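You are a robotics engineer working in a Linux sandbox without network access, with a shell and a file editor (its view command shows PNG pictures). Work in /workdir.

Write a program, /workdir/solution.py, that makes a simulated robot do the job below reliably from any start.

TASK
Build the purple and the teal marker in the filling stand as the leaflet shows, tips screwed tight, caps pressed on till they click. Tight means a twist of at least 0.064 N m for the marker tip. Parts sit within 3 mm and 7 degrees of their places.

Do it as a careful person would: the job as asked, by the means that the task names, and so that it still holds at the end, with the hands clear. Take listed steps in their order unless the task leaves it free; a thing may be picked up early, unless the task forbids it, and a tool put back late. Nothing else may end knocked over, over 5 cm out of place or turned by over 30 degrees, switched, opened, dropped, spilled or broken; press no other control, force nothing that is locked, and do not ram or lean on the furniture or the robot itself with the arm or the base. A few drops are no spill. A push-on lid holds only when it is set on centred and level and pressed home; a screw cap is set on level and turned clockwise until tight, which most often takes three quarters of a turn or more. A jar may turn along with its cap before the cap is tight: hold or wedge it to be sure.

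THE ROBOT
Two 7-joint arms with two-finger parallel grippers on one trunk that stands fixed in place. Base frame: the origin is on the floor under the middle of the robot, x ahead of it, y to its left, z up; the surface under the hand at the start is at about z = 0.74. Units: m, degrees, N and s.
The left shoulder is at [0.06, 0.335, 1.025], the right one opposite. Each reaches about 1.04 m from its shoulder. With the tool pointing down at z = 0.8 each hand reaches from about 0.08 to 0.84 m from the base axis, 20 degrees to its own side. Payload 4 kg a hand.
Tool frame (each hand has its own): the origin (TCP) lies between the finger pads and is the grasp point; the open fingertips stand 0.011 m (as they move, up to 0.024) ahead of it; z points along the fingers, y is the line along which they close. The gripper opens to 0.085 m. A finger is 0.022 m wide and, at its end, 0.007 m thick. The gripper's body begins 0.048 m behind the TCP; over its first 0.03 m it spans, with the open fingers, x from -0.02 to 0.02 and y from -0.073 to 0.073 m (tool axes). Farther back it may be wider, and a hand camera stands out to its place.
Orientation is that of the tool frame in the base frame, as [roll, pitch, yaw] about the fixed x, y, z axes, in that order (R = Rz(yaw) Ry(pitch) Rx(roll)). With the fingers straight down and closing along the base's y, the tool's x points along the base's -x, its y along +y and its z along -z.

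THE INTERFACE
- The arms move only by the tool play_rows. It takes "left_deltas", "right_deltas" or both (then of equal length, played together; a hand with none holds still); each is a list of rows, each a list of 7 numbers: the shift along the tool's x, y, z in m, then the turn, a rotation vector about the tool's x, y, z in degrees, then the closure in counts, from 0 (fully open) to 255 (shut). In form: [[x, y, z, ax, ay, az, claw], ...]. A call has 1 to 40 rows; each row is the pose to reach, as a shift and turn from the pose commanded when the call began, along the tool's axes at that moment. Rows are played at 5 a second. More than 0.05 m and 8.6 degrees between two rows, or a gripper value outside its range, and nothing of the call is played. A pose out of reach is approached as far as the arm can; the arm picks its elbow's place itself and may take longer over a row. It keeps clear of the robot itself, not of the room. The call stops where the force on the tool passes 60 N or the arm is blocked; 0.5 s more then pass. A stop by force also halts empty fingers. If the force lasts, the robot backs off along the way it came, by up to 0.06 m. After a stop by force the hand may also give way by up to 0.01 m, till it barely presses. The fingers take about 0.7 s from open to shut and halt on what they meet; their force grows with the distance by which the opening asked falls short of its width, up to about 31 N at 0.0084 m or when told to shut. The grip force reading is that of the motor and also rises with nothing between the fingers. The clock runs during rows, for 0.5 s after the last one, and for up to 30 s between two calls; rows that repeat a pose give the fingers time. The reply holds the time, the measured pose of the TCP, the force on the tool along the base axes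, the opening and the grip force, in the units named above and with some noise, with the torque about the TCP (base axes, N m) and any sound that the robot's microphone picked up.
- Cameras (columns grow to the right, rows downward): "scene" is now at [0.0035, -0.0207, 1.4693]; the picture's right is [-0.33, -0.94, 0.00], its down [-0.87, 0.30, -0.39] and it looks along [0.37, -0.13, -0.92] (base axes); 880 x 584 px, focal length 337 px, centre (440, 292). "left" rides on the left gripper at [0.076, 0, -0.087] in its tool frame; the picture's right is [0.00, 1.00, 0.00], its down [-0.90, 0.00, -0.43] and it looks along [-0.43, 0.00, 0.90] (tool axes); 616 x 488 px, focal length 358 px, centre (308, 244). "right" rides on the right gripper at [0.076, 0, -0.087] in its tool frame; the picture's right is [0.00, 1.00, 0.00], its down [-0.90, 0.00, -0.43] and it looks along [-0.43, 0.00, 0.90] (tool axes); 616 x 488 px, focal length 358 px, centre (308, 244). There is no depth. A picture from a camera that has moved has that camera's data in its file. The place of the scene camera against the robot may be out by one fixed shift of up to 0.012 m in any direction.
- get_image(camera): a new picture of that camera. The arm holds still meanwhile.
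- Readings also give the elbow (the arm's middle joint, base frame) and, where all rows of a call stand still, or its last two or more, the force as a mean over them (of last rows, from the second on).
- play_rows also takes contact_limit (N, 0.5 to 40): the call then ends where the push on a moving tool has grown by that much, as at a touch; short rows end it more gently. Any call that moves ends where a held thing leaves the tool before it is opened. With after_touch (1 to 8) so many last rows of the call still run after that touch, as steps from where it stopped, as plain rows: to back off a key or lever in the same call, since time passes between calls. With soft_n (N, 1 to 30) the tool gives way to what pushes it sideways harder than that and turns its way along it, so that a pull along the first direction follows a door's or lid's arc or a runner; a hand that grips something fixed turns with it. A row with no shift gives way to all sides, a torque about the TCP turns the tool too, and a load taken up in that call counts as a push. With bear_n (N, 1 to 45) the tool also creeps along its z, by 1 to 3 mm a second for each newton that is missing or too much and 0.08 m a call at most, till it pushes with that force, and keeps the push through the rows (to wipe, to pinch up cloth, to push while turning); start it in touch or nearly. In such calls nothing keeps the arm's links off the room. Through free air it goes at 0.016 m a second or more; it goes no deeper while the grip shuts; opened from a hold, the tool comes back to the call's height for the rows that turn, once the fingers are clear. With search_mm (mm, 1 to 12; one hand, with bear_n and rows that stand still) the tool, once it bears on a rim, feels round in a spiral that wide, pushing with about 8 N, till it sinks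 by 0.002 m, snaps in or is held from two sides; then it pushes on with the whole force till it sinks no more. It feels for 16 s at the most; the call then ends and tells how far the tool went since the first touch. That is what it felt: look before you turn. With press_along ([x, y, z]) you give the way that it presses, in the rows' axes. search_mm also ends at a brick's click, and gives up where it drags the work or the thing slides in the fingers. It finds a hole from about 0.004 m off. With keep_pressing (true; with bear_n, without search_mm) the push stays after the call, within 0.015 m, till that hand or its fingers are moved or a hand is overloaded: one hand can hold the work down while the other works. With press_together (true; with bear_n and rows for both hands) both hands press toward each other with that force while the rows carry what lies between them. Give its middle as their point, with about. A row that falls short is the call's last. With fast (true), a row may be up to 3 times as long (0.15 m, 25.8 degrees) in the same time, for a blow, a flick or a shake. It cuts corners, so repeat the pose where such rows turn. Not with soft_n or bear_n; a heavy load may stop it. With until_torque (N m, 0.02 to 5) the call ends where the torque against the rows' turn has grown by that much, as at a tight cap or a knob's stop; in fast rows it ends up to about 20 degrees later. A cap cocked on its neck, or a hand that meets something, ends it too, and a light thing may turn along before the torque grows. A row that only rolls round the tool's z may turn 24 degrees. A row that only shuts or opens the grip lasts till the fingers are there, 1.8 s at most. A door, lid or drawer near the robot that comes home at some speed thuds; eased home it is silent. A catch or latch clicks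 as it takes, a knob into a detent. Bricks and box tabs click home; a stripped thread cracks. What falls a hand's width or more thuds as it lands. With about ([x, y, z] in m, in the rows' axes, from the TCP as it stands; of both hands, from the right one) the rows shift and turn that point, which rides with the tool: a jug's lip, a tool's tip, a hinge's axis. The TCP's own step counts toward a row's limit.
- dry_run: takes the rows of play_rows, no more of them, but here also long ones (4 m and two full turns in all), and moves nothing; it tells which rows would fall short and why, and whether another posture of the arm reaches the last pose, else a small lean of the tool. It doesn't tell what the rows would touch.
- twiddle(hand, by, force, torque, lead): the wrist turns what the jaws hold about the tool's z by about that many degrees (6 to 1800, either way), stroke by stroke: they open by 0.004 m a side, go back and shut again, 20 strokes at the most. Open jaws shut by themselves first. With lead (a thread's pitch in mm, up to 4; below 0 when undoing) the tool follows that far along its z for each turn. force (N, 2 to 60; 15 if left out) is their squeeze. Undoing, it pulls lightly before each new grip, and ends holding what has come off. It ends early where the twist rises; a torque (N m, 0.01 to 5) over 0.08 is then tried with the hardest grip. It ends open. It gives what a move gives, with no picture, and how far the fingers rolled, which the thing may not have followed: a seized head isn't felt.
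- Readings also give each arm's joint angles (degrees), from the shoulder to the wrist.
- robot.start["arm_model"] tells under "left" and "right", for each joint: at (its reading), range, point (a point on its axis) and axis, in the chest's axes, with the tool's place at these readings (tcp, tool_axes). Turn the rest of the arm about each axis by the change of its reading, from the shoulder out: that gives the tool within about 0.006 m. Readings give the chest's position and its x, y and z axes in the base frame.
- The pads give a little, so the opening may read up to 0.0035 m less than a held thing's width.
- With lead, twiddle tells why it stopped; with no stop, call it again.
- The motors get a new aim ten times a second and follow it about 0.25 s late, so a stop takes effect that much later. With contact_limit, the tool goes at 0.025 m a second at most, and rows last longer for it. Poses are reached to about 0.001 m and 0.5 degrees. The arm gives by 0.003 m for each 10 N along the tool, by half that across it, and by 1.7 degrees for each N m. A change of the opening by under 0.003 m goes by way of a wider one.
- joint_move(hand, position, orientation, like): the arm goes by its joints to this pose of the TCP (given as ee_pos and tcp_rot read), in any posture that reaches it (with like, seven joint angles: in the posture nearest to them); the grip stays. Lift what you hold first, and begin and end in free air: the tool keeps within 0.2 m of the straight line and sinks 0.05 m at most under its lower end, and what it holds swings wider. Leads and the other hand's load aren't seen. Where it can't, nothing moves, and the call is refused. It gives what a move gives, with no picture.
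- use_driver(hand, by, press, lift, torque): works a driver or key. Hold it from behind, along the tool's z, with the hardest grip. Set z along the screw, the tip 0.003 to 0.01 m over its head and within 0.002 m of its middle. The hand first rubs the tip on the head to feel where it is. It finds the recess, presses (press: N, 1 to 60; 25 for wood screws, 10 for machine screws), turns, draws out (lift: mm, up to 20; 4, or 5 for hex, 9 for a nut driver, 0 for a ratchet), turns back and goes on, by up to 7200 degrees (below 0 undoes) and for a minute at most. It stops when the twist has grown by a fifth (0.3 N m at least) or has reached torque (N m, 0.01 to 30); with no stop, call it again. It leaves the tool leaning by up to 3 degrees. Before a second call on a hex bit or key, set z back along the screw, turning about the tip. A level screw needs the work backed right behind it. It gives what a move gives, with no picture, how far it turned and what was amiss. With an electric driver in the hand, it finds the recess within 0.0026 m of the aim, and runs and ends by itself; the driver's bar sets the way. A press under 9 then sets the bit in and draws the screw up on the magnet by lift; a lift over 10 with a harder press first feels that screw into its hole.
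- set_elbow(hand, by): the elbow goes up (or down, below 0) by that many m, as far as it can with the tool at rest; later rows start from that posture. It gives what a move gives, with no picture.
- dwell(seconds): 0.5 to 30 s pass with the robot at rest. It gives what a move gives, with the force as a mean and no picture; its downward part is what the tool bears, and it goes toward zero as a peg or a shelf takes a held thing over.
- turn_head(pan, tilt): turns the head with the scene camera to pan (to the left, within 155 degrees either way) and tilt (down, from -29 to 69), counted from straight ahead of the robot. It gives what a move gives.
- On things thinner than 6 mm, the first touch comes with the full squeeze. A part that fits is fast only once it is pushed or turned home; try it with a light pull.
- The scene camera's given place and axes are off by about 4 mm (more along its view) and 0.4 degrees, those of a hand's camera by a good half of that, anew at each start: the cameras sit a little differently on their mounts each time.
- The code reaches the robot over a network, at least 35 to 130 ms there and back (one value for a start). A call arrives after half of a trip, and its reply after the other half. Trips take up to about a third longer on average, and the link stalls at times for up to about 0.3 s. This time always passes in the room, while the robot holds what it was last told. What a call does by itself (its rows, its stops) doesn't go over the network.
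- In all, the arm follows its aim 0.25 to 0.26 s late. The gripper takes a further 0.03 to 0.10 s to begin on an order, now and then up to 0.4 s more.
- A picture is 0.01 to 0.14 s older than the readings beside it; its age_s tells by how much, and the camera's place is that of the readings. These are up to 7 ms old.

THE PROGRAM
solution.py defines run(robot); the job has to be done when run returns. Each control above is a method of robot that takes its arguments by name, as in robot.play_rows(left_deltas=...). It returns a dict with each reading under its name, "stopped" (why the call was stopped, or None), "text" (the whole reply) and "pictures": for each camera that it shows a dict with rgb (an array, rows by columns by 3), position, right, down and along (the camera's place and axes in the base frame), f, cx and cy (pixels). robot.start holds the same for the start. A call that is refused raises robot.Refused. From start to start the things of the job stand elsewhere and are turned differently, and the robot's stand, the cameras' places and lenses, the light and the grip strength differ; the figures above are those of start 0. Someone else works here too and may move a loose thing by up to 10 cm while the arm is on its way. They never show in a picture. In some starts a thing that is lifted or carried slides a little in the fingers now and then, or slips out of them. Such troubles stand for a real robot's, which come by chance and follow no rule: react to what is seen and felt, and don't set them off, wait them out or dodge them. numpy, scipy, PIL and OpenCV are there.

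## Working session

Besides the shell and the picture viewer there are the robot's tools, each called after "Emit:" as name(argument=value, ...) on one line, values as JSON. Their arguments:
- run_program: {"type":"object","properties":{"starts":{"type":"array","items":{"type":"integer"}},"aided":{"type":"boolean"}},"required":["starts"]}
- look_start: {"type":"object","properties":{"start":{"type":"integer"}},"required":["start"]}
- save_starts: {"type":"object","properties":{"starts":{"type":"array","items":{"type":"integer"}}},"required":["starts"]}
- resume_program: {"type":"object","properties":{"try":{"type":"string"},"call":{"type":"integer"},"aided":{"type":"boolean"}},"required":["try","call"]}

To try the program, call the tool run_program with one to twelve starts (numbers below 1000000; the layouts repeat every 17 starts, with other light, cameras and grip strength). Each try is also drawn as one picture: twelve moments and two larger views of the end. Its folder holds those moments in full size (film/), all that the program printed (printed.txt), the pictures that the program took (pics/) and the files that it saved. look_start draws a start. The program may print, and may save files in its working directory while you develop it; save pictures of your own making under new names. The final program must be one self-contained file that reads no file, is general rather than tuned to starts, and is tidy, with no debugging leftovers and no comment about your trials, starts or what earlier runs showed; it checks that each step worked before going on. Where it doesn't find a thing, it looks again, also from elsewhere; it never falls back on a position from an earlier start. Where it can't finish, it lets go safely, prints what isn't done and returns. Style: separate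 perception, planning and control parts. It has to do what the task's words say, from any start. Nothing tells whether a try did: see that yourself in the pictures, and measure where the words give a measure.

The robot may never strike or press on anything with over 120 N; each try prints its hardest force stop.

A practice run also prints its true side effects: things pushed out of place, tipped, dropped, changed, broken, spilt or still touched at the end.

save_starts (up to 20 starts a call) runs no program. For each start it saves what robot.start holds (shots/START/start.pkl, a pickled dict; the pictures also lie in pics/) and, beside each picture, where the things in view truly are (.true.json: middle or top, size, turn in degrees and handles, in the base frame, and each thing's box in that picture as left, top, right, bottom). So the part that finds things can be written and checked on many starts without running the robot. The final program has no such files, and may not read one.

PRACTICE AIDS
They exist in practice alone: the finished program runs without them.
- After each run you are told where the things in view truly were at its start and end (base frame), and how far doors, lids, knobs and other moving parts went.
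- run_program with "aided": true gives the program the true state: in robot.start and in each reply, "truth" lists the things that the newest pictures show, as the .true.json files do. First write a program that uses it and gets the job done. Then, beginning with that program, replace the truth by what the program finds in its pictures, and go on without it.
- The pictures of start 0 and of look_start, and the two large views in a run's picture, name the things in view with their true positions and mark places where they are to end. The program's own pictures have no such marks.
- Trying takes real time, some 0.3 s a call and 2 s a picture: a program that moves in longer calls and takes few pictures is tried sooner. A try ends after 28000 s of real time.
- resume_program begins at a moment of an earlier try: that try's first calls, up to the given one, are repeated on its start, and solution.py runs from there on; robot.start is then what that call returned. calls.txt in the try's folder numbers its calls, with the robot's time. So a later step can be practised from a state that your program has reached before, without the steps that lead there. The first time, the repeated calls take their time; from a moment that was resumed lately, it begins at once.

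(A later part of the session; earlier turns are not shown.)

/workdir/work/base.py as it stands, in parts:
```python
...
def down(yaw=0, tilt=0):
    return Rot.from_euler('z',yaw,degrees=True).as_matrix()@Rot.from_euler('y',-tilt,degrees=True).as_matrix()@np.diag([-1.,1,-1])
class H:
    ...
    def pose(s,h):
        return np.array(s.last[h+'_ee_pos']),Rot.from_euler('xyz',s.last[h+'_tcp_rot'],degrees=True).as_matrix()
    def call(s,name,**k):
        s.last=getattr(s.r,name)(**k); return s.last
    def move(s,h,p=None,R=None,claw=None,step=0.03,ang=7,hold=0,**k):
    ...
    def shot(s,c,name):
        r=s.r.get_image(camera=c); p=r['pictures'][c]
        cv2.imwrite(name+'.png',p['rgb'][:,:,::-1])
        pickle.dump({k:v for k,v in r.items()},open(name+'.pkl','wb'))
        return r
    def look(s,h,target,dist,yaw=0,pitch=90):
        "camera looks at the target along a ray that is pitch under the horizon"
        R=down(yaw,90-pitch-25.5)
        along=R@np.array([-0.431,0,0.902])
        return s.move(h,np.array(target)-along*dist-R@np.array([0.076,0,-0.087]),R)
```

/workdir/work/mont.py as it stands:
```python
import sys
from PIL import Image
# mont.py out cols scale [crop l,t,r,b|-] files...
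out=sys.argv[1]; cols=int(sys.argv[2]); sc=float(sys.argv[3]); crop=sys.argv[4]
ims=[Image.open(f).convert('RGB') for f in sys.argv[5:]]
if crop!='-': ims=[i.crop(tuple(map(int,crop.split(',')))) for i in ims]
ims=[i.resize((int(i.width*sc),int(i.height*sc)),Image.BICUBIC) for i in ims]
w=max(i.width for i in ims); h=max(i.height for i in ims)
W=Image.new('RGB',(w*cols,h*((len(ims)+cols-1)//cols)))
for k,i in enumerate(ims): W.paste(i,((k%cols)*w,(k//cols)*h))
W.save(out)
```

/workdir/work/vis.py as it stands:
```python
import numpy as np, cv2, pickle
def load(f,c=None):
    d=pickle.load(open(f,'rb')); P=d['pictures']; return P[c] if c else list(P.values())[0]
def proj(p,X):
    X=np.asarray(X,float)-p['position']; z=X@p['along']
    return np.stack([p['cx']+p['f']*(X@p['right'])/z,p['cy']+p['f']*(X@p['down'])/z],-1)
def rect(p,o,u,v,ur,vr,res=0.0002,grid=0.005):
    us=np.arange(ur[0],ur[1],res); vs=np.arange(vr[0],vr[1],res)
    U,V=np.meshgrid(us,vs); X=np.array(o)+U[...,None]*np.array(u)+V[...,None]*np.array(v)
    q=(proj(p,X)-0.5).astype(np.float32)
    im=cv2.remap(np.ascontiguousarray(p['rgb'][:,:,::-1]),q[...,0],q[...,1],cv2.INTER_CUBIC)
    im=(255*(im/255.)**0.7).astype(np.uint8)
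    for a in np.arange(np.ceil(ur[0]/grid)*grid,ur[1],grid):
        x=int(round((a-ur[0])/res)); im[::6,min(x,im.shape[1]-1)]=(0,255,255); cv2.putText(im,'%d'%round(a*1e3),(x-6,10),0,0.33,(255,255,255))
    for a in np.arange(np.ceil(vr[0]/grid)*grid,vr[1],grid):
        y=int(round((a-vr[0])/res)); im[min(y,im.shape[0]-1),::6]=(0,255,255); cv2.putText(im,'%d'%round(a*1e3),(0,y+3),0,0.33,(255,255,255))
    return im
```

View /workdir/work/a.png

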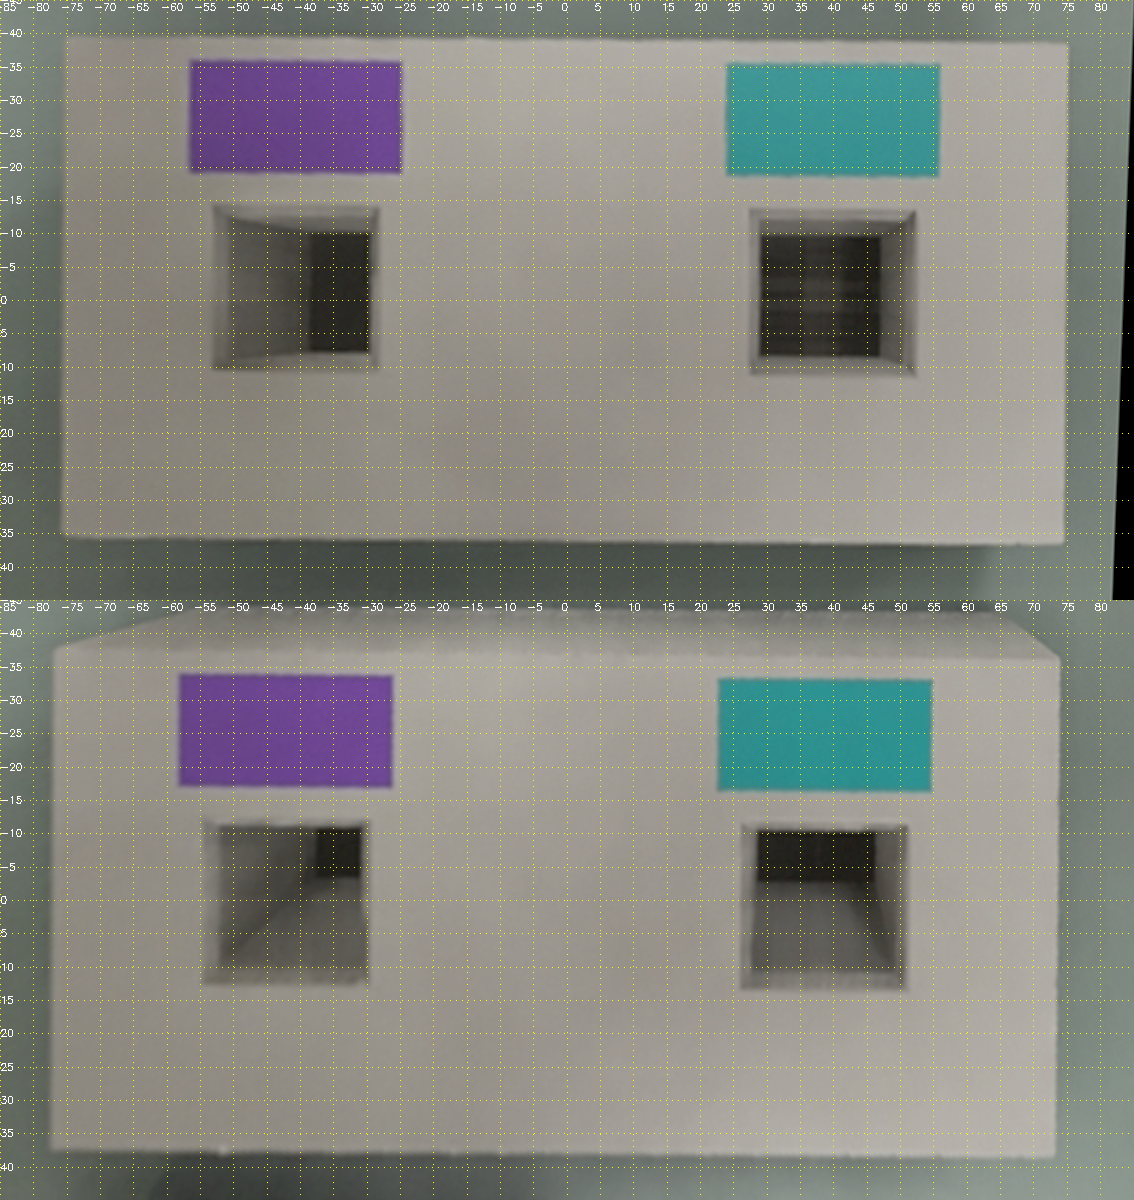

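```bash
cd /workdir
cat work/base.py > solution.py; cat >> solution.py <<'EOF'
def run(robot):
    b=H(robot)
    r=robot.dry_run(right_deltas=[[0,0,0.1,0,0,0,0],[0,0,0.1,0,0,-120,0]]); print(r)
    r=robot.dry_run(right_deltas=[[0,0,0.1,0,0,0,0],[0,0,0.1,0,0,120,0],[0,0,0.1,0,0,240,0]]); print(r)
    r=robot.dry_run(right_deltas=[[0,0,0.1,0,0,0,0],[-0.4,0,0.1,0,0,0,0],[0,0,0.1,0,0,0,0]]); print(r)
    b.move('left',[0.40,0.40,1.05],down(30))
    S=[0.428,0.077,0.778]
    k=0
    for yaw,pitch,dist in [(0,80,0.3),(0,60,0.2),(-60,90,0.17),(-120,70,0.25),(-180,90,0.17),(-180,75,0.3),(-240,70,0.2),(-180,60,0.2)]:
        b.look('right',S,dist,yaw,pitch); b.shot('right','cal%d'%k); k+=1
    b.move('right',[0.5,-0.1,0.95],down(-120))
    k=0
    for yaw,pitch,dist in [(-100,90,0.14),(-100,55,0.15),(-10,45,0.16),(-10,90,0.14)]:
        b.look('right',[0.54,-0.123,0.75],dist,yaw,pitch); b.shot('right','bar%d'%k); k+=1
    b.move('right',[0.55,-0.1,0.92],down(-10))
    k=0
    for T,yaw,pitch,dist in [([0.696,-0.086,0.77],-20,35,0.15),([0.696,-0.086,0.77],-50,50,0.14),([0.619,-0.081,0.76],-50,40,0.14),([0.619,-0.081,0.76],0,70,0.14),([0.66,-0.006,0.81],10,30,0.16),([0.66,-0.006,0.81],-30,45,0.16)]:
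        b.move('right',np.array(b.pose('right')[0])+[0,0,0.04])
        b.look('right',T,dist,yaw,pitch); b.shot('right','up%d'%k); k+=1
    b.move('right',[0.55,-0.1,0.95],down(0))
    k=0
    for p in ([0.55,-0.2,1.05],[0.55,0.0,1.05],[0.5,0.15,1.05]):
        b.move('right',p,down(0,-20)); b.shot('right','sur%d'%k); k+=1
    b.move('right',[0.35,-0.38,1.10],down(-30))
    b.call('turn_head',pan=0,tilt=55); b.shot('scene','scene')
EOF
```

```text
(no output)
```

Emit:
run_program(starts=[0], aided=true)

```text
start 0: the program ran to its end; ended at 63 s after 58 calls; force stops 0; side effects: none; picture: runs/003_start0/film.png
truly, at the start (base frame, m): filling stand middle [0.428, 0.077, 0.759], turned 178.0 degrees; marker barrel middle [0.472, -0.019, 0.751], turned -82.0 degrees; ink cartridge middle [0.66, -0.006, 0.79], turned -69.0 degrees; marker barrel middle [0.54, -0.123, 0.751], turned -102.0 degrees; ink cartridge middle [0.64, 0.047, 0.79], turned -69.0 degrees; marker tip middle [0.696, -0.086, 0.767], turned -105.0 degrees; marker cap middle [0.619, -0.081, 0.756], turned -79.0 degrees; marker tip middle [0.731, 0.063, 0.767], turned 117.0 degrees; marker cap middle [0.641, -0.256, 0.756], turned 163.0 degrees; communion board middle [0.55, 0.295, 0.752], turned -90.0 degrees; communion cup middle [0.68, 0.185, 0.759], turned -90.0 degrees; communion cup middle [0.675, 0.25, 0.759], turned -90.0 degrees; cartridge block middle [0.65, 0.02, 0.754], turned -69.0 degrees; communion cup middle [0.68, 0.315, 0.759], turned -90.0 degrees; communion cup middle [0.675, 0.38, 0.759], turned -90.0 degrees; brass cross middle [0.69, 0.445, 0.792], turned -90.0 degrees
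truly, at the end (base frame, m): filling stand middle [0.428, 0.077, 0.759], turned 178.0 degrees; marker barrel middle [0.472, -0.019, 0.751], turned -82.0 degrees; ink cartridge middle [0.66, -0.006, 0.79], turned -69.0 degrees; marker barrel middle [0.54, -0.123, 0.751], turned -102.0 degrees; ink cartridge middle [0.64, 0.047, 0.79], turned -69.0 degrees; marker tip middle [0.696, -0.086, 0.767], turned -105.0 degrees; marker cap middle [0.619, -0.081, 0.756], turned -79.0 degrees; marker tip middle [0.731, 0.063, 0.767], turned 117.0 degrees; marker cap middle [0.641, -0.256, 0.756], turned 163.0 degrees; flask cap middle [0.515, 0.485, 0.748], turned 90.0 degrees; communion board middle [0.55, 0.295, 0.752], turned -90.0 degrees; juice flask middle [0.605, 0.485, 0.779], turned -90.0 degrees; bread tin middle [0.605, 0.56, 0.755], turned -90.0 degrees; brass cross middle [0.69, 0.445, 0.792], turned -90.0 degrees; communion cup middle [0.675, 0.38, 0.759], turned -90.0 degrees; communion cup middle [0.68, 0.315, 0.759], turned -90.0 degrees
0.6333 -0.0106  0.8612] err mm [-0.4  0.  -0. ] deg [-0.24 -0.04  0.13] F [0.4, 0.1, 0.7] M [0.0, 0.04, -0.01] open 0.0853 0.0 J [33.8, 41.1, -3.0, 94.8, 53.9, 20.2, 107.2] None
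    >> ["right joints allow a turn about the tool's z of: [360.0, -80.0]"]
move right t 49.8 p [ 0.6331 -0.0109  0.901 ] err mm [-0.2 -0.3 -0.2] deg [-0.08 -0.01  0.04] F [-1.1, 0.1, 0.2] M [-0.02, 0.0, -0.01] open 0.0853 0.0 J [30.2, 37.8, -8.8, 92.9, 50.1, 26.1, 113.3] None
    >> ["right joints allow a turn about the tool's z of: [360.0, -70.0]"]
move right t 51.9 p [0.6488 0.0009 0.8663] err mm [-0.4  0.7 -0.1] deg [ 0.45  0.2  -0.1 ] F [0.5, 0.1, 0.0] M [0.0, 0.01, 0.01] open 0.0853 0.0 J [33.2, 53.9, -9.5, 58.3, 28.5, 63.5, 99.6] None
    >> ["right joints allow a turn about the tool's z of: [310.0, -80.0]"]
move right t 53.9 p [ 0.5516 -0.0993  0.9495] err mm [ 1.6  0.7 -0.5] deg [ 0.1 -0.2  0.2] F [0.1, 0.4, -0.9] M [0.01, 0.02, -0.04] open 0.0853 0.1 J [9.8, 39.0, -28.4, 73.3, 18.4, 71.9, 141.7] None
    >> ["right joints allow a turn about the tool's z of: [360.0, -60.0]"]
move right t 55.4 p [ 0.5476 -0.2014  1.0499] err mm [-2.4 -1.4 -0.1] deg [ 0.09 -0.1  -0.03] F [0.4, -1.0, 1.1] M [0.01, 0.02, -0.02] open 0.0853 0.0 J [2.4, 46.7, -29.1, 42.6, 12.9, 112.6, 156.4] None
    >> ["right joints allow a turn about the tool's z of: [350.0, -20.0]"]
move right t 57.3 p [ 0.5489 -0.0992  1.0508] err mm [ -1.1 -99.2   0.8] deg [-0.19 -0.3  -0.23] F [0.0, 0.7, -0.1] M [0.0, -0.01, 0.02] open 0.0853 0.1 J [17.5, 51.8, -15.7, 29.0, 3.2, 117.7, 151.5] None
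    >> ['right hand out of reach, approached as far as the arm can: row 4 (row 4: joint 6 at its end (1 is at the shoulder); short by 0.014 m and 1.0 degrees)', "right joints allow a turn about the tool's z of: [330.0, -30.0]"]
move right t 58.2 p [ 0.5471 -0.0797  1.05  ] err mm [  47.1 -229.7    0. ] deg [ 0.09 -1.   -0.33] F [0.9, 0.4, -0.4] M [-0.02, 0.0, 0.02] open 0.0853 0.1 J [19.2, 52.3, -15.9, 28.1, 3.0, 117.2, 149.7] None
    >> ['right hand out of reach, approached as far as the arm can: row 1 (row 1: joint 6 at its end (1 is at the shoulder); short by 0.007 m and 1.0 degrees)', "right joints allow a turn about the tool's z of: [330.0, -30.0]"]
move right t 61.6 p [ 0.3487 -0.3793  1.1006] err mm [-1.3  0.7  0.6] deg [ 0.37  0.25 -0.2 ] F [0.5, -0.4, 0.7] M [-0.02, -0.01, 0.01] open 0.0853 0.1 J [-15.4, -2.3, -4.8, 98.7, -0.5, 83.9, 160.4] None
    >> ["right joints allow a turn about the tool's z of: [330.0, -10.0]"]
```

```bash
cd /workdir; R=runs/003_start0; head -3 $R/printed.txt | cut -c1-900; grep -v "joints allow" $R/printed.txt | sed -n 4,24p | sed 's/F \[.*J /J /' | cut -c1-200;  python3 work/mont.py work/a.png 4 0.6 - $R/cal?.png $R/bar?.png $R/up?.png $R/sur0.png $R/sur1.png
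```

```text
{'stopped': None, 'text': 'right hand would fall short: row 2 (row 2: joint 6, 7 at its end (1 is at the shoulder); short by 0.001 m and 47.0 degrees; another posture of the arm reaches the last pose)', 'right hand would fall short': 'row 2 (row 2: joint 6, 7 at its end (1 is at the shoulder); short by 0.001 m and 47.0 degrees; another posture of the arm reaches the last pose)', 'truth': [{'name': 'filling stand', 'centre': [0.428, 0.077, 0.759], 'size': [0.15, 0.075, 0.038], 'yaw': 178.0, 'tilt': 0, 'foot_top_z': [0.74, 0.778]}, {'name': 'marker barrel', 'centre': [0.472, -0.019, 0.751], 'size': [0.021, 0.021, 0.086], 'yaw': -82.0, 'tilt': 90, 'foot_top_z': [0.74, 0.761]}, {'name': 'ink cartridge', 'centre': [0.66, -0.006, 0.79], 'size': [0.012, 0.012, 0.088], 'yaw': -69.0, 'tilt': 0, 'foot_top_z': [0.746, 0.834]}, {'name': 'marker barrel', 'centre': [0.54, -0.123, 0.751], 'size': [0.02
{'stopped': None, 'text': 'every row is in reach', 'every row is in reach': '', 'truth': [{'name': 'filling stand', 'centre': [0.428, 0.077, 0.759], 'size': [0.15, 0.075, 0.038], 'yaw': 178.0, 'tilt': 0, 'foot_top_z': [0.74, 0.778]}, {'name': 'marker barrel', 'centre': [0.472, -0.019, 0.751], 'size': [0.021, 0.021, 0.086], 'yaw': -82.0, 'tilt': 90, 'foot_top_z': [0.74, 0.761]}, {'name': 'ink cartridge', 'centre': [0.66, -0.006, 0.79], 'size': [0.012, 0.012, 0.088], 'yaw': -69.0, 'tilt': 0, 'foot_top_z': [0.746, 0.834]}, {'name': 'marker barrel', 'centre': [0.54, -0.123, 0.751], 'size': [0.021, 0.021, 0.086], 'yaw': -102.0, 'tilt': 90, 'foot_top_z': [0.74, 0.761]}, {'name': 'ink cartridge', 'centre': [0.64, 0.047, 0.79], 'size': [0.012, 0.012, 0.088], 'yaw': -69.0, 'tilt': 0, 'foot_top_z': [0.746, 0.834]}, {'name': 'marker tip', 'centre': [0.696, -0.086, 0.767], 'size': [0.024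, 0.024, 0.0
{'stopped': None, 'text': 'right hand would fall short: row 2, 3 (row 2: joint 4 at its end (1 is at the shoulder); short by 0.166 m and 0.0 degrees; another posture of the arm reaches the last pose)', 'right hand would fall short': 'row 2, 3 (row 2: joint 4 at its end (1 is at the shoulder); short by 0.166 m and 0.0 degrees; another posture of the arm reaches the last pose)', 'truth': [{'name': 'filling stand', 'centre': [0.428, 0.077, 0.759], 'size': [0.15, 0.075, 0.038], 'yaw': 178.0, 'tilt': 0, 'foot_top_z': [0.74, 0.778]}, {'name': 'marker barrel', 'centre': [0.472, -0.019, 0.751], 'size': [0.021, 0.021, 0.086], 'yaw': -82.0, 'tilt': 90, 'foot_top_z': [0.74, 0.761]}, {'name': 'ink cartridge', 'centre': [0.66, -0.006, 0.79], 'size': [0.012, 0.012, 0.088], 'yaw': -69.0, 'tilt': 0, 'foot_top_z': [0.746, 0.834]}, {'name': 'marker barrel', 'centre': [0.54, -0.123, 0.751], 'size': [0.021,
move left t 2.5 p [0.3983 0.4017 1.0509] err mm [-1.7  1.7  0.9] deg [-0.17 -0.1  -0.  ] J [-31.5, 6.8, -21.7, 99.0, 2.5, 74.6, 159.3] None
move right t 5.1 p [0.4264 0.0777 0.9685] err mm [ 0.7  0.7 -0.7] deg [-0.29 -0.2   0.08] J [26.0, 51.1, -43.0, 54.2, 19.2, 92.7, 120.6] None
move right t 6.5 p [0.4104 0.0759 0.8727] err mm [-0.1 -1.1  2.4] deg [0.5  0.3  0.04] J [30.1, 43.5, -36.4, 85.0, 32.5, 59.1, 104.9] None
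move right t 9.2 p [0.4419 0.0507 0.8354] err mm [-1.6  0.6 -1.3] deg [-0.31  0.14 -0.17] J [9.3, 50.3, -37.7, 88.0, 4.0, 46.2, 82.1] None
move right t 11.6 p [0.4372 0.0927 0.9188] err mm [ 0.  -0.2 -0.1] deg [ 0.12 -0.19 -0.21] J [43.6, 37.2, -6.8, 78.2, 3.6, 59.2, 9.2] None
move right t 14.0 p [0.3975 0.0765 0.8367] err mm [ 0.5 -0.5 -0. ] deg [ 0.09 -0.2   0.04] J [83.4, 39.9, 30.5, 104.3, 7.3, 27.2, -67.4] None
move right t 15.7 p [0.446  0.0778 0.9673] err mm [-0.9  0.8 -0.9] deg [-0.   0.2  0.3] J [61.4, 33.4, 18.2, 77.2, -2.7, 63.6, -45.4] None
move right t 18.1 p [0.4293 0.0749 0.8723] err mm [ 0.7 -1.1  0.4] deg [-0.04 -0.14  0.01] J [67.3, 44.7, 31.2, 78.0, -17.7, 64.1, -95.7] None
move right t 20.7 p [0.4467 0.0785 0.8705] err mm [1.2 1.5 0.2] deg [-0.1  -0.1   0.01] J [50.5, 45.3, 11.0, 71.9, -11.7, 67.1, -37.5] None
move right t 23.1 p [ 0.4992 -0.1017  0.9502] err mm [-0.8 -1.7  0.2] deg [ 0.17 -0.1  -0.  ] J [26.8, 29.7, -0.7, 84.9, 0.2, 65.3, 32.5] None
move right t 25.2 p [ 0.5323 -0.1524  0.7789] err mm [-2.3  1.2  0.2] deg [-0.17  0.21 -0.11] J [-11.6, 47.6, -26.7, 104.6, -12.1, 24.3, 84.7] None
move right t 26.9 p [ 0.541  -0.1268  0.7991] err mm [ 1.6 -0.6 -0.4] deg [ 0.1  -0.02 -0.1 ] J [30.5, 47.7, 5.8, 82.6, 3.9, 55.5, 51.2] None
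move right t 30.2 p [ 0.5274 -0.1205  0.8067] err mm [-0.3  0.3  0.3] deg [-0.41 -0.13  0.17] J [27.9, 37.7, -5.8, 108.5, 42.6, 25.3, 100.6] None
move right t 32.4 p [ 0.5703 -0.128   0.7782] err mm [-0.3  0.4 -0.5] deg [ 0.5   0.22 -0.02] J [5.1, 69.5, -30.1, 49.4, 14.2, 87.6, 144.3] None
move right t 34.0 p [ 0.5502 -0.1009  0.9188] err mm [ 0.2 -0.9 -1.2] deg [-0.3   0.05 -0.1 ] J [9.1, 41.0, -29.5, 76.3, 20.6, 68.1, 129.6] None
move right t 34.9 p [ 0.5493 -0.0996  0.9597] err mm [-0.9  1.3  0.9] deg [ 0.21  0.06 -0.1 ] J [9.0, 38.9, -30.5, 72.2, 19.4, 74.0, 130.6] None
move right t 36.9 p [ 0.684  -0.082   0.8177] err mm [ 1.1 -0.8  0.1] deg [0.12 0.06 0.15] J [29.0, 51.1, -5.1, 79.2, 44.9, 39.3, 95.6] None
move right t 37.9 p [ 0.6838 -0.0817  0.8581] err mm [-0.2  0.3  0.4] deg [-0.03 -0.09 -0.  ] J [27.9, 47.8, -7.3, 77.8, 43.1, 43.6, 99.1] None
move right t 39.5 p [ 0.6995 -0.0912  0.8114] err mm [ 0.1 -1.1 -0.5] deg [-0.15 -0.13  0.1 ] J [23.1, 61.8, -10.2, 50.2, 25.4, 67.2, 92.6] None
move right t 40.5 p [ 0.6994 -0.0903  0.8525] err mm [-0.1  0.9  1.1] deg [ 0.08  0.06 -0.  ] J [23.1, 59.4, -10.8, 47.7, 24.9, 71.9, 94.2] None
move right t 42.0 p [ 0.6172 -0.0797  0.8016] err mm [-0.5 -0.3 -0.6] deg [ 0.  -0.  -0.1] J [34.5, 53.8, -3.3, 73.5, 33.4, 56.0, 73.7] None
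```

View /workdir/work/a.png

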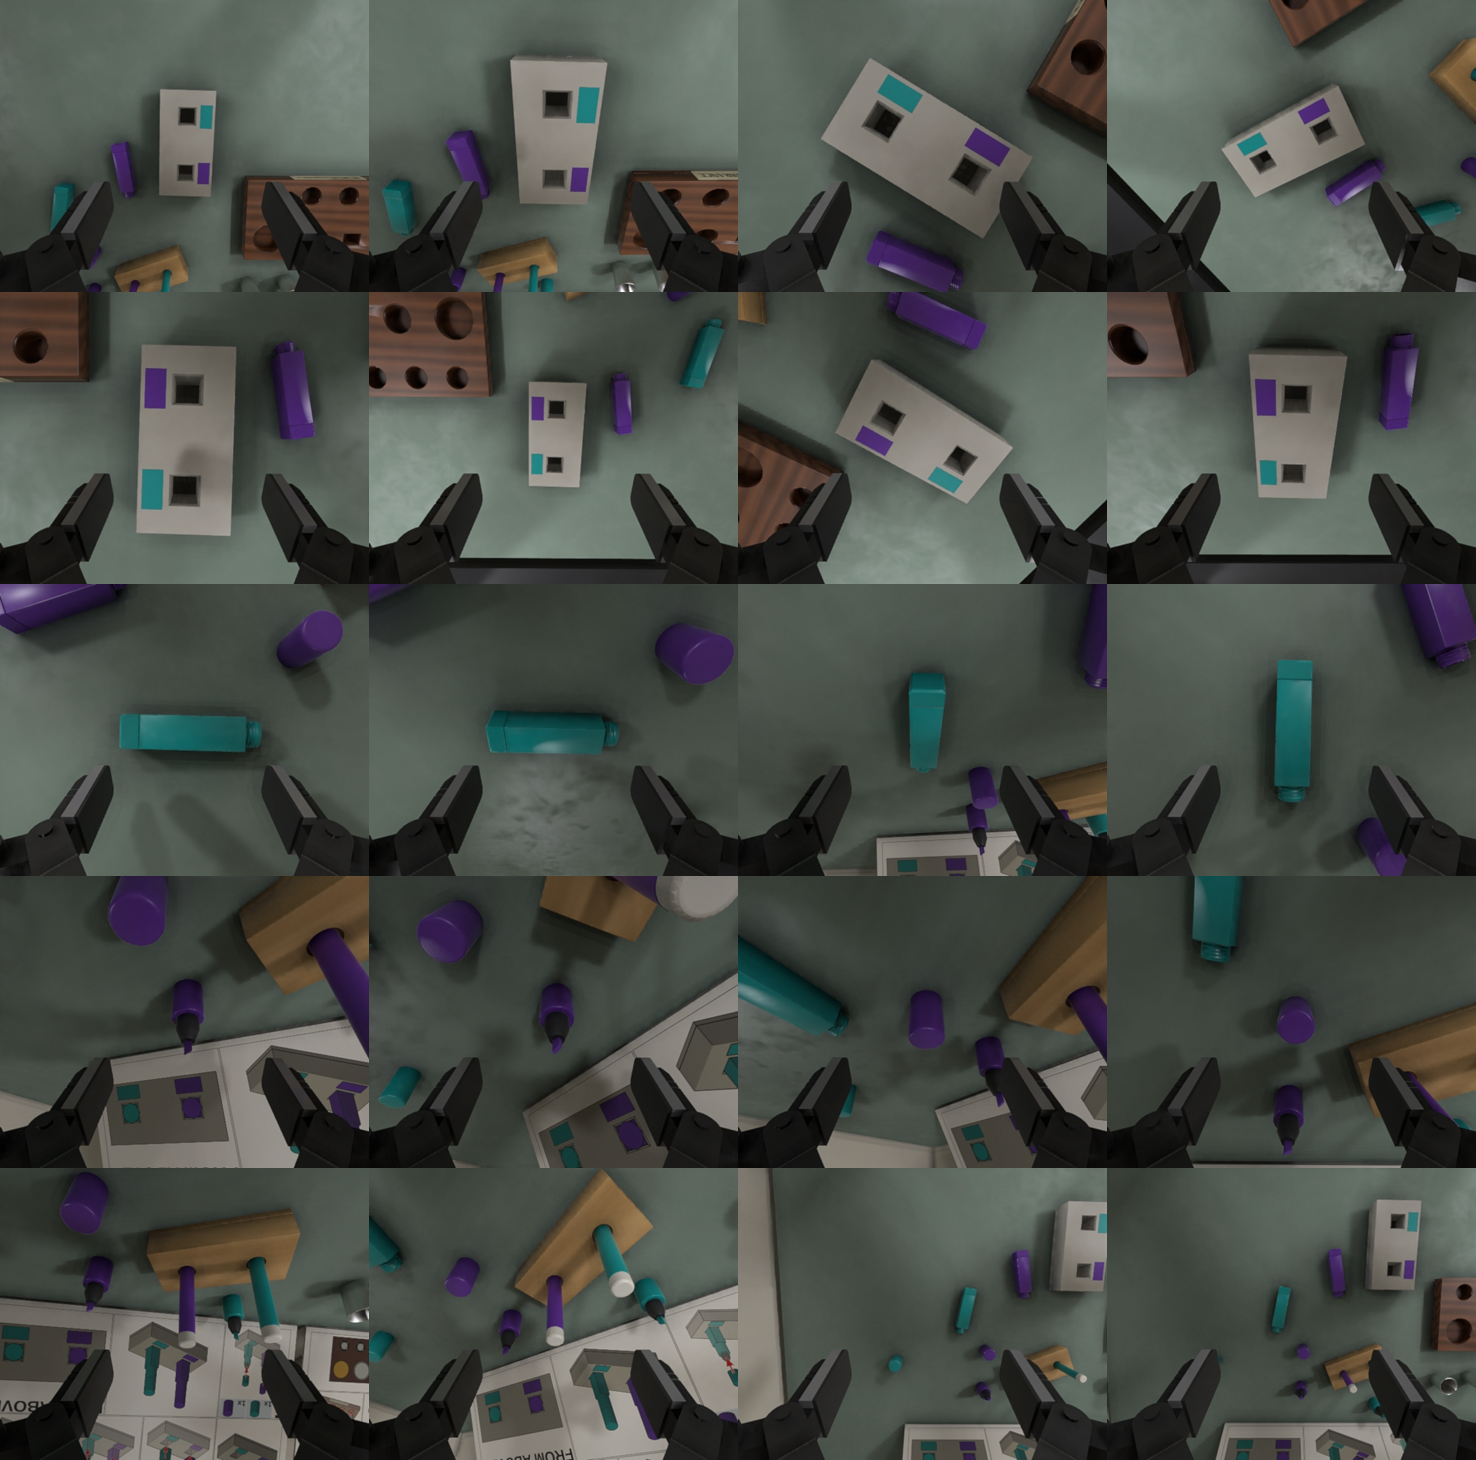

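```bash
cd /workdir; mkdir -p src; cat > work/core0.py <<'EOF'
import numpy as np, cv2, pickle
from scipy.spatial.transform import Rotation as Rot
from scipy.optimize import least_squares
def rotm(v): return cv2.Rodrigues(np.asarray(v,float))[0]
def hue_score(rgb,colour):
    r,g,b=rgb[...,0],rgb[...,1],rgb[...,2]
    top=rgb.max(-1)+10
    if colour=='teal': return (np.minimum(g,1.1*b)-r)/top
    return (np.minimum(b,1.6*r)-g-np.maximum(r-b,0))/top
class View:
    def __init__(s,p,mount):
        s.rgb=p['rgb'].astype(np.float32); s.p0=np.array(p['position']); s.A0=np.column_stack([p['right'],p['down'],p['along']])
        s.f=p['f']; s.c=np.array([p['cx'],p['cy']])-0.5; s.mount=mount
    def pose(s):
        return s.p0+s.A0@s.mount[:3], s.A0@rotm(s.mount[3:6])
    def project(s,X):
        p,A=s.pose(); L=(X-p)@A; n=L[...,:2]/L[...,2:]
        if len(s.mount)>6: n=n*(1+s.mount[6]+s.mount[7]*(n**2).sum(-1,keepdims=True))
        return s.c+s.f*n
    def sample(s,q):
        q=q.astype(np.float32); return cv2.remap(s.rgb,q[...,0],q[...,1],cv2.INTER_LINEAR,borderMode=cv2.BORDER_REPLICATE)
def outline(view,W,step=2.5):
    q=view.project(W); idx=cv2.convexHull(q.astype(np.float32),returnPoints=False)[:,0]
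    a=q[idx]; b=np.roll(a,-1,0); L=np.linalg.norm(b-a,axis=1); cum=np.r_[0,np.cumsum(L)]
    s=np.arange(step/2,cum[-1],step); k=np.searchsorted(cum,s)-1; t=(s-cum[k])/L[k]
    d=(b-a)[k]/L[k,None]; n=np.c_[d[:,1],-d[:,0]]
    if np.mean(np.sum(n*(a[k]-a.mean(0)),1))<0: n=-n
    return idx[k],np.roll(idx,-1)[k],t,n,a
def find_edges(view,q,n,colour,reach):
    s=np.arange(-reach-3,reach+3.01,0.5)
    prof=view.sample(q[:,None]+s[None,:,None]*n[:,None]); h=hue_score(prof,colour)
    step=np.clip(h[:,:-12],0,.6)+np.clip(h[:,2:-10],0,.6)-np.clip(h[:,12:],0,.6)-np.clip(h[:,10:-2],0,.6)
    step=step+ (np.clip(h[:,4:-8],0,.6)-np.clip(h[:,8:-4],0,.6))
    k=np.argmax(step-0.15*np.abs(s[6:-6])/reach,1); i=np.arange(len(q))
    win=prof[i[:,None],k[:,None]+np.arange(13)]; hw=h[i[:,None],k[:,None]+np.arange(13)]
    cin=win[:,:3].mean(1); cout=win[:,-3:].mean(1)
    ok=(hw[:,:3].mean(1)>0.33)&(hw[:,-3:].mean(1)<0.27)&(step[i,k]>0.6)
    d=cin-cout; al=np.einsum('nkc,nc->nk',win-cout[:,None],d)/(np.sum(d*d,1)[:,None]+1e-6)
    off=(np.clip(al[:,2:11],-.1,1.1).sum(1)-4.5)*0.5
    return s[k+6]+off,ok
def fit(views,build,x0,reaches=(10,5,3,3),prior=None,show=None):
    "build(x)->list of (world points, colour, keep) ; may set mounts"
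    x=np.array(x0,float)
    for reach in reaches:
        obs=[]; pieces=build(x)
        for v in views:
            outs=[outline(v,W) for W,_ in pieces]
            for j,(W,col) in enumerate(pieces):
                if col is None: continue
                i0,i1,t,n,_=outs[j]; X=W[i0]+t[:,None]*(W[i1]-W[i0]); q=v.project(X)
                e,ok=find_edges(v,q,n,col,reach)
                for m,o in enumerate(outs):
                    if m!=j: ok&=np.array([cv2.pointPolygonTest(o[4].astype(np.float32),tuple(map(float,p)),True)<-1.5 for p in q])
                obs.append((v,j,i0[ok],i1[ok],t[ok],n[ok],(q+e[:,None]*n)[ok]))
        def res(x):
            P=build(x); r=[np.sum((v.project(P[j][0][i0]+t[:,None]*(P[j][0][i1]-P[j][0][i0]))-e)*n,1) for v,j,i0,i1,t,n,e in obs]
            if prior: r.append(prior(x))
            return np.concatenate(r)
        sol=least_squares(res,x,loss='soft_l1' if reach>3 else 'cauchy',f_scale=0.5,x_scale='jac'); x=sol.x
    r=res(x); J=sol.jac; sd=np.sqrt(np.diag(np.linalg.pinv(J.T@J)))*0.5
    print('n',len(r),'med',np.median(np.abs(r)).round(3),'mean',np.median(r).round(3))
    if show:
        tiles=[]
        for v in views:
            P=build(x); qs=np.vstack([v.project(W) for W,_ in P]); c=(qs.min(0)+qs.max(0))/2; h=max(np.ptp(qs,axis=0))/2+8; sc=500/(2*h)
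            M=np.array([[sc,0,250-c[0]*sc],[0,sc,250-c[1]*sc]]); im=cv2.warpAffine((255*(v.rgb[:,:,::-1]/255)**0.6).astype(np.uint8),M,(500,500),flags=cv2.INTER_CUBIC)
            for W,_ in P:
                a=outline(v,W)[4]*sc+M[:,2]; cv2.polylines(im,[(a*16).astype(np.int32)],True,(0,255,255),1,cv2.LINE_AA,4)
            for o in obs:
                if o[0] is v:
                    for p in o[6]*sc+M[:,2]: cv2.circle(im,tuple(int(round(u)) for u in p),1,(0,0,255),-1)
            tiles.append(im)
        while len(tiles)%3: tiles.append(tiles[0]*0)
        cv2.imwrite(show,np.vstack([np.hstack(tiles[i:i+3]) for i in range(0,len(tiles),3)]))
    return x,sd
def load(f,mount):
    d=pickle.load(open(f,'rb')); return View(list(d['pictures'].values())[0],mount)
def rz(a): return rotm([0,0,a])
def rect(cx,cy,w,h,z=0): return np.array([[cx+i*w/2,cy+j*h/2,z] for i in(-1,1) for j in(-1,1)])
def lathe(prof,n=48):
    a=np.arange(n)*2*np.pi/n; return np.array([[r*np.cos(t),r*np.sin(t),z] for r,z in prof for t in a])
EOF
cd work; cat > t1.py <<'EOF'
from core0 import *
np.set_printoptions(precision=3,suppress=True,linewidth=150)
R='../runs/003_start0/'
for nm in (6,8):
    mount=np.zeros(nm)
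    V=[load(R+f'cal{k}.pkl',mount) for k in range(8)]
    def build(x):
        mount[:]=x[7:]; T=lambda P:P@rz(x[3]).T+x[:3]
        return [(T(rect(-x[4],-.0255,x[5],x[6])),'purple'),(T(rect(x[4],-.0255,x[5],x[6])),'teal')]
    x,sd=fit(V,build,[.428,.077,.778,np.radians(178),.04,.032,.017]+[0]*nm)
    print(x*1e3); print(sd*1e3)
mount=np.zeros(6)
for sub in ([0,1,2,3,4,5,6,7],[0,2,4,7],[1,3,5,6],[0,1,4],[1,5,7]):
    V=[load(R+f'cal{k}.pkl',mount) for k in sub]
    def build(x):
        mount[:]=x[4:]; T=lambda P:P@rz(x[3]).T+x[:3]
        return [(T(rect(-.04,-.0255,.032,.017)),'purple'),(T(rect(.04,-.0255,.032,.017)),'teal')]
    x,sd=fit(V,build,[.428,.077,.778,np.radians(178)]+[0]*6)
    print(sub,x*1e3); print(sd*1e3)
EOF
python3 t1.py
```

```text
n 993 med 0.115 mean 0.003
[ 427.568   76.446  778.279 3113.923   39.716   31.457   16.518   -1.371   -1.533    2.013   -3.121   -3.88    -1.592]
[0.022 0.053 0.094 4.301 0.082 0.072 0.043 0.081 0.092 0.406 0.481 0.389 4.379]
n 992 med 0.118 mean 0.004
[ 427.569   76.553  778.317 3114.29    39.886   31.599   16.59    -1.375   -1.547    2.192   -3.17    -3.911   -1.948   -5.02    -4.804]
[ 0.022  0.165  0.111  4.347  0.257  0.197  0.109  0.081  0.094  0.667  0.49   0.391  4.428  6.336 16.161]
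n 996 med 0.273 mean 0.261
[0, 1, 2, 3, 4, 5, 6, 7] [ 427.579   76.697  778.249 3117.205   -1.346   -1.45     0.123   -2.704   -4.046   -5.025]
[0.026 0.023 0.1   5.291 0.112 0.12  0.121 0.595 0.529 5.357]
n 539 med 0.274 mean 0.27
[0, 2, 4, 7] [ 427.656   76.788  778.415 3117.975   -1.841   -1.778   -0.028   -4.056   -1.509   -5.251]
[ 0.038  0.033  0.138  9.821  0.181  0.184  0.148  0.922  0.863 10.015]
n 454 med 0.255 mean 0.25
[1, 3, 5, 6] [ 427.611   76.608  777.022 3122.777   -1.656   -2.112    1.14    -3.657   -2.878  -11.291]
[0.072 0.059 0.903 9.021 0.332 0.651 0.869 1.739 1.44  8.981]
n 378 med 0.259 mean 0.255
[0, 1, 4] [ 426.95    76.813  780.579 3082.062   -1.689    0.576   -2.405    4.701   -2.227   32.495]
[ 0.261  0.041  0.967 11.768  0.198  0.794  1.015  2.958  0.992 12.277]
n 342 med 0.163 mean 0.153
[1, 5, 7] [ 427.562   77.015  784.345 3086.848   -0.437    4.397   -6.632   10.741   -8.28    26.198]
[ 0.065  0.055  1.196 11.126  0.214  1.149  1.268  2.729  1.058 12.147]
```

```bash
cd /workdir/work; sed -i 's|r=\[np.sum((v.project(P\[j\]\[0\]\[i0\]+t\[:,None\]\*(P\[j\]\[0\]\[i1\]-P\[j\]\[0\]\[i0\]))-e)\*n,1) for|r=[np.sum((v.project(P[j][0][i0]+t[:,None]*(P[j][0][i1]-P[j][0][i0]))-e)*n,1)-BIAS[0] for|; s|^def rotm|BIAS=[0.0]\ndef rotm|' core0.py
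cat > t1.py <<'EOF'
from core0 import *
np.set_printoptions(precision=3,suppress=True,linewidth=150)
R='../runs/003_start0/'
mount=np.zeros(6)
names=[R+f'cal{k}.pkl' for k in range(8)]+['../runs/002_start0/stand.pkl','../runs/002_start0/stand2.pkl',R+'sur1.pkl']
V=[load(n,mount) for n in names]
def build(x):
    mount[:]=x[8:]; BIAS[0]=x[7]; T=lambda P:P@rz(x[3]).T+x[:3]
    return [(T(rect(-x[4],-.0255,x[5],x[6])),'purple'),(T(rect(x[4],-.0255,x[5],x[6])),'teal')]
x,sd=fit(V,build,[.428,.077,.778,np.radians(178),.04,.032,.017,0]+[0]*6)
print(x*1e3); print(sd*1e3)
def build(x):
    mount[:]=x[5:]; BIAS[0]=x[4]; T=lambda P:P@rz(x[3]).T+x[:3]
    return [(T(rect(-.04,-.0255,.032,.017)),'purple'),(T(rect(.04,-.0255,.032,.017)),'teal')]
x,sd=fit(V,build,[.428,.077,.778,np.radians(178),0]+[0]*6)
print(x*1e3); print(sd*1e3)
np.save('mount0.npy',x[5:])
for v in V:
    def b2(y):
        T=lambda P:P@rz(y[3]).T+y[:3]
        return [(T(rect(-.04,-.0255,.032,.017)),'purple'),(T(rect(.04,-.0255,.032,.017)),'teal')]
    y,sd=fit([v],lambda y:b2([y[0],y[1],x[2],y[2]]),x[[0,1,3]],(3,3)); print((y-x[[0,1,3]])*1e3)
EOF
python3 t1.py
```

```text
n 1427 med 0.124 mean 0.0
[ 427.584   76.636  778.417 3111.424   40.044   32.015   16.96   270.445   -1.302   -1.47     0.305   -2.832   -4.153    1.133]
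[ 0.018  0.03   0.058  0.621  0.046  0.083  0.072 63.661  0.05   0.062  0.202  0.315  0.263  0.569]
n 1431 med 0.125 mean 0.0
[ 427.591   76.61   778.406 3111.345  310.408   -1.313   -1.461    0.495   -2.765   -4.077    1.246]
[ 0.016  0.014  0.057  0.627 16.784  0.047  0.061  0.076  0.308  0.241  0.569]
n 90 med 0.092 mean 0.015
[-0.18  -0.103 -0.309]
n 126 med 0.086 mean 0.021
[-0.145  0.056  0.048]
n 163 med 0.078 mean 0.022
[ 0.127  0.039 -0.46 ]
n 109 med 0.081 mean 0.048
[ 0.001 -0.152  0.582]
n 160 med 0.086 mean 0.015
[-0.014  0.032  0.288]
n 88 med 0.088 mean -0.022
[ 0.17  -0.077  0.774]
n 128 med 0.094 mean -0.089
[-0.114 -0.121 -2.754]
n 128 med 0.091 mean -0.033
[-0.079  0.133  0.054]
n 177 med 0.091 mean 0.002
[-0.    -0.023 -0.269]
n 190 med 0.099 mean 0.013
[ 0.017 -0.007  0.613]
n 74 med 0.084 mean -0.01
[ 0.114 -0.075 -1.572]
```

```bash
cd /workdir/work; cat > t2.py <<'EOF'
from core0 import *
np.set_printoptions(precision=2,suppress=True,linewidth=150)
R='../runs/003_start0/'; R2='../runs/002_start0/'
mount=np.load('mount0.npy'); BIAS[0]=0.3
V=[load(n,mount) for n in [R+f'bar{k}.pkl' for k in range(4)]+[R2+'barrel.pkl',R2+'barrel2.pkl']]
def build(x):
    w,L,rn,Ln=x[4:8]
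    A=rz(x[3])@rotm([0,np.pi/2,0]); T=lambda P:P@A.T+x[:3]
    return [(T(np.vstack([rect(0,0,w-.002,w-.002,0),rect(0,0,w,w,.001),rect(0,0,w,w,L)])),'teal'),(T(lathe([(rn,L),(rn,Ln)])),'teal')]
a=np.radians(-12)
x,sd=fit(V,build,[.54-.043*np.cos(a),-.123-.043*np.sin(a),.7505,a,.021,.076,.008,.086],show='a.png'); print(x*1e3,sd*1e3)
V=[load(n,mount) for n in [R+f'up{k}.pkl' for k in (0,1,2,3)]+[R2+'tip.pkl',R2+'tip2.pkl']]
def build(x):
    r,h=x[2:4]
    return [(lathe([(r,0),(r,h-.001),(r-.001,h)])+[x[0],x[1],.74],'purple')]
x,sd=fit(V,build,[.619,-.081,.0115,.033]); print(x*1e3,sd*1e3)
def build(x):
    r,h=x[2:4]; o=np.array([x[0],x[1],.74])
    return [(lathe([(r,0),(r,h-.001),(r-.001,h)])+o,'purple'),(lathe([(.0095,h),(.0085,h+.008),(.0045,.046)])+o,None),(lathe([(.003,.046),(.003,.055)])+o,None)]
V=[load(n,mount) for n in [R+f'up{k}.pkl' for k in (0,1,3,4)]+[R2+'tip.pkl',R2+'tip2.pkl']]
x,sd=fit(V,build,[.696,-.086,.012,.026],show='b.png'); print(x*1e3,sd*1e3)
def build(x):
    r=x[4]; o=np.array([x[0],x[1],.746]); A=rotm([x[2],x[3],0])
    return [(lathe([(r,0.022),(r,.080)])@A.T+o,'purple'),(lathe([(.006,.080),(.006,.088)])@A.T+o,None)]
V=[load(n,mount) for n in [R+f'up{k}.pkl' for k in (4,5)]+[R2+'tip.pkl',R2+'tip2.pkl',R2+'cart.pkl',R+'sur1.pkl']]
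x,sd=fit(V,build,[.66,-.006,0,0,.006],show='c.png'); print(x*1e3,sd*1e3)
EOF
python3 t2.py; python3 mont.py d.png 1 0.7 - a.png b.png; python3 mont.py c.png 1 0.8 - c.png
```

```text
n 1227 med 0.287 mean -0.012
[ 497.46 -115.22  750.74 -202.98   21.09   75.74    8.5    85.74] [0.03 0.02 0.04 0.4  0.02 0.06 0.04 0.05]
n 556 med 0.344 mean -0.004
[619.13 -81.36  11.5   32.83] [0.02 0.02 0.02 0.07]
n 368 med 0.311 mean 0.024
[695.44 -86.26  11.52  28.21] [0.05 0.03 0.03 0.19]
n 488 med 0.461 mean -0.028
[659.67  -6.47  -2.91   5.52   6.02] [0.12 0.08 1.4  2.15 0.02]
```

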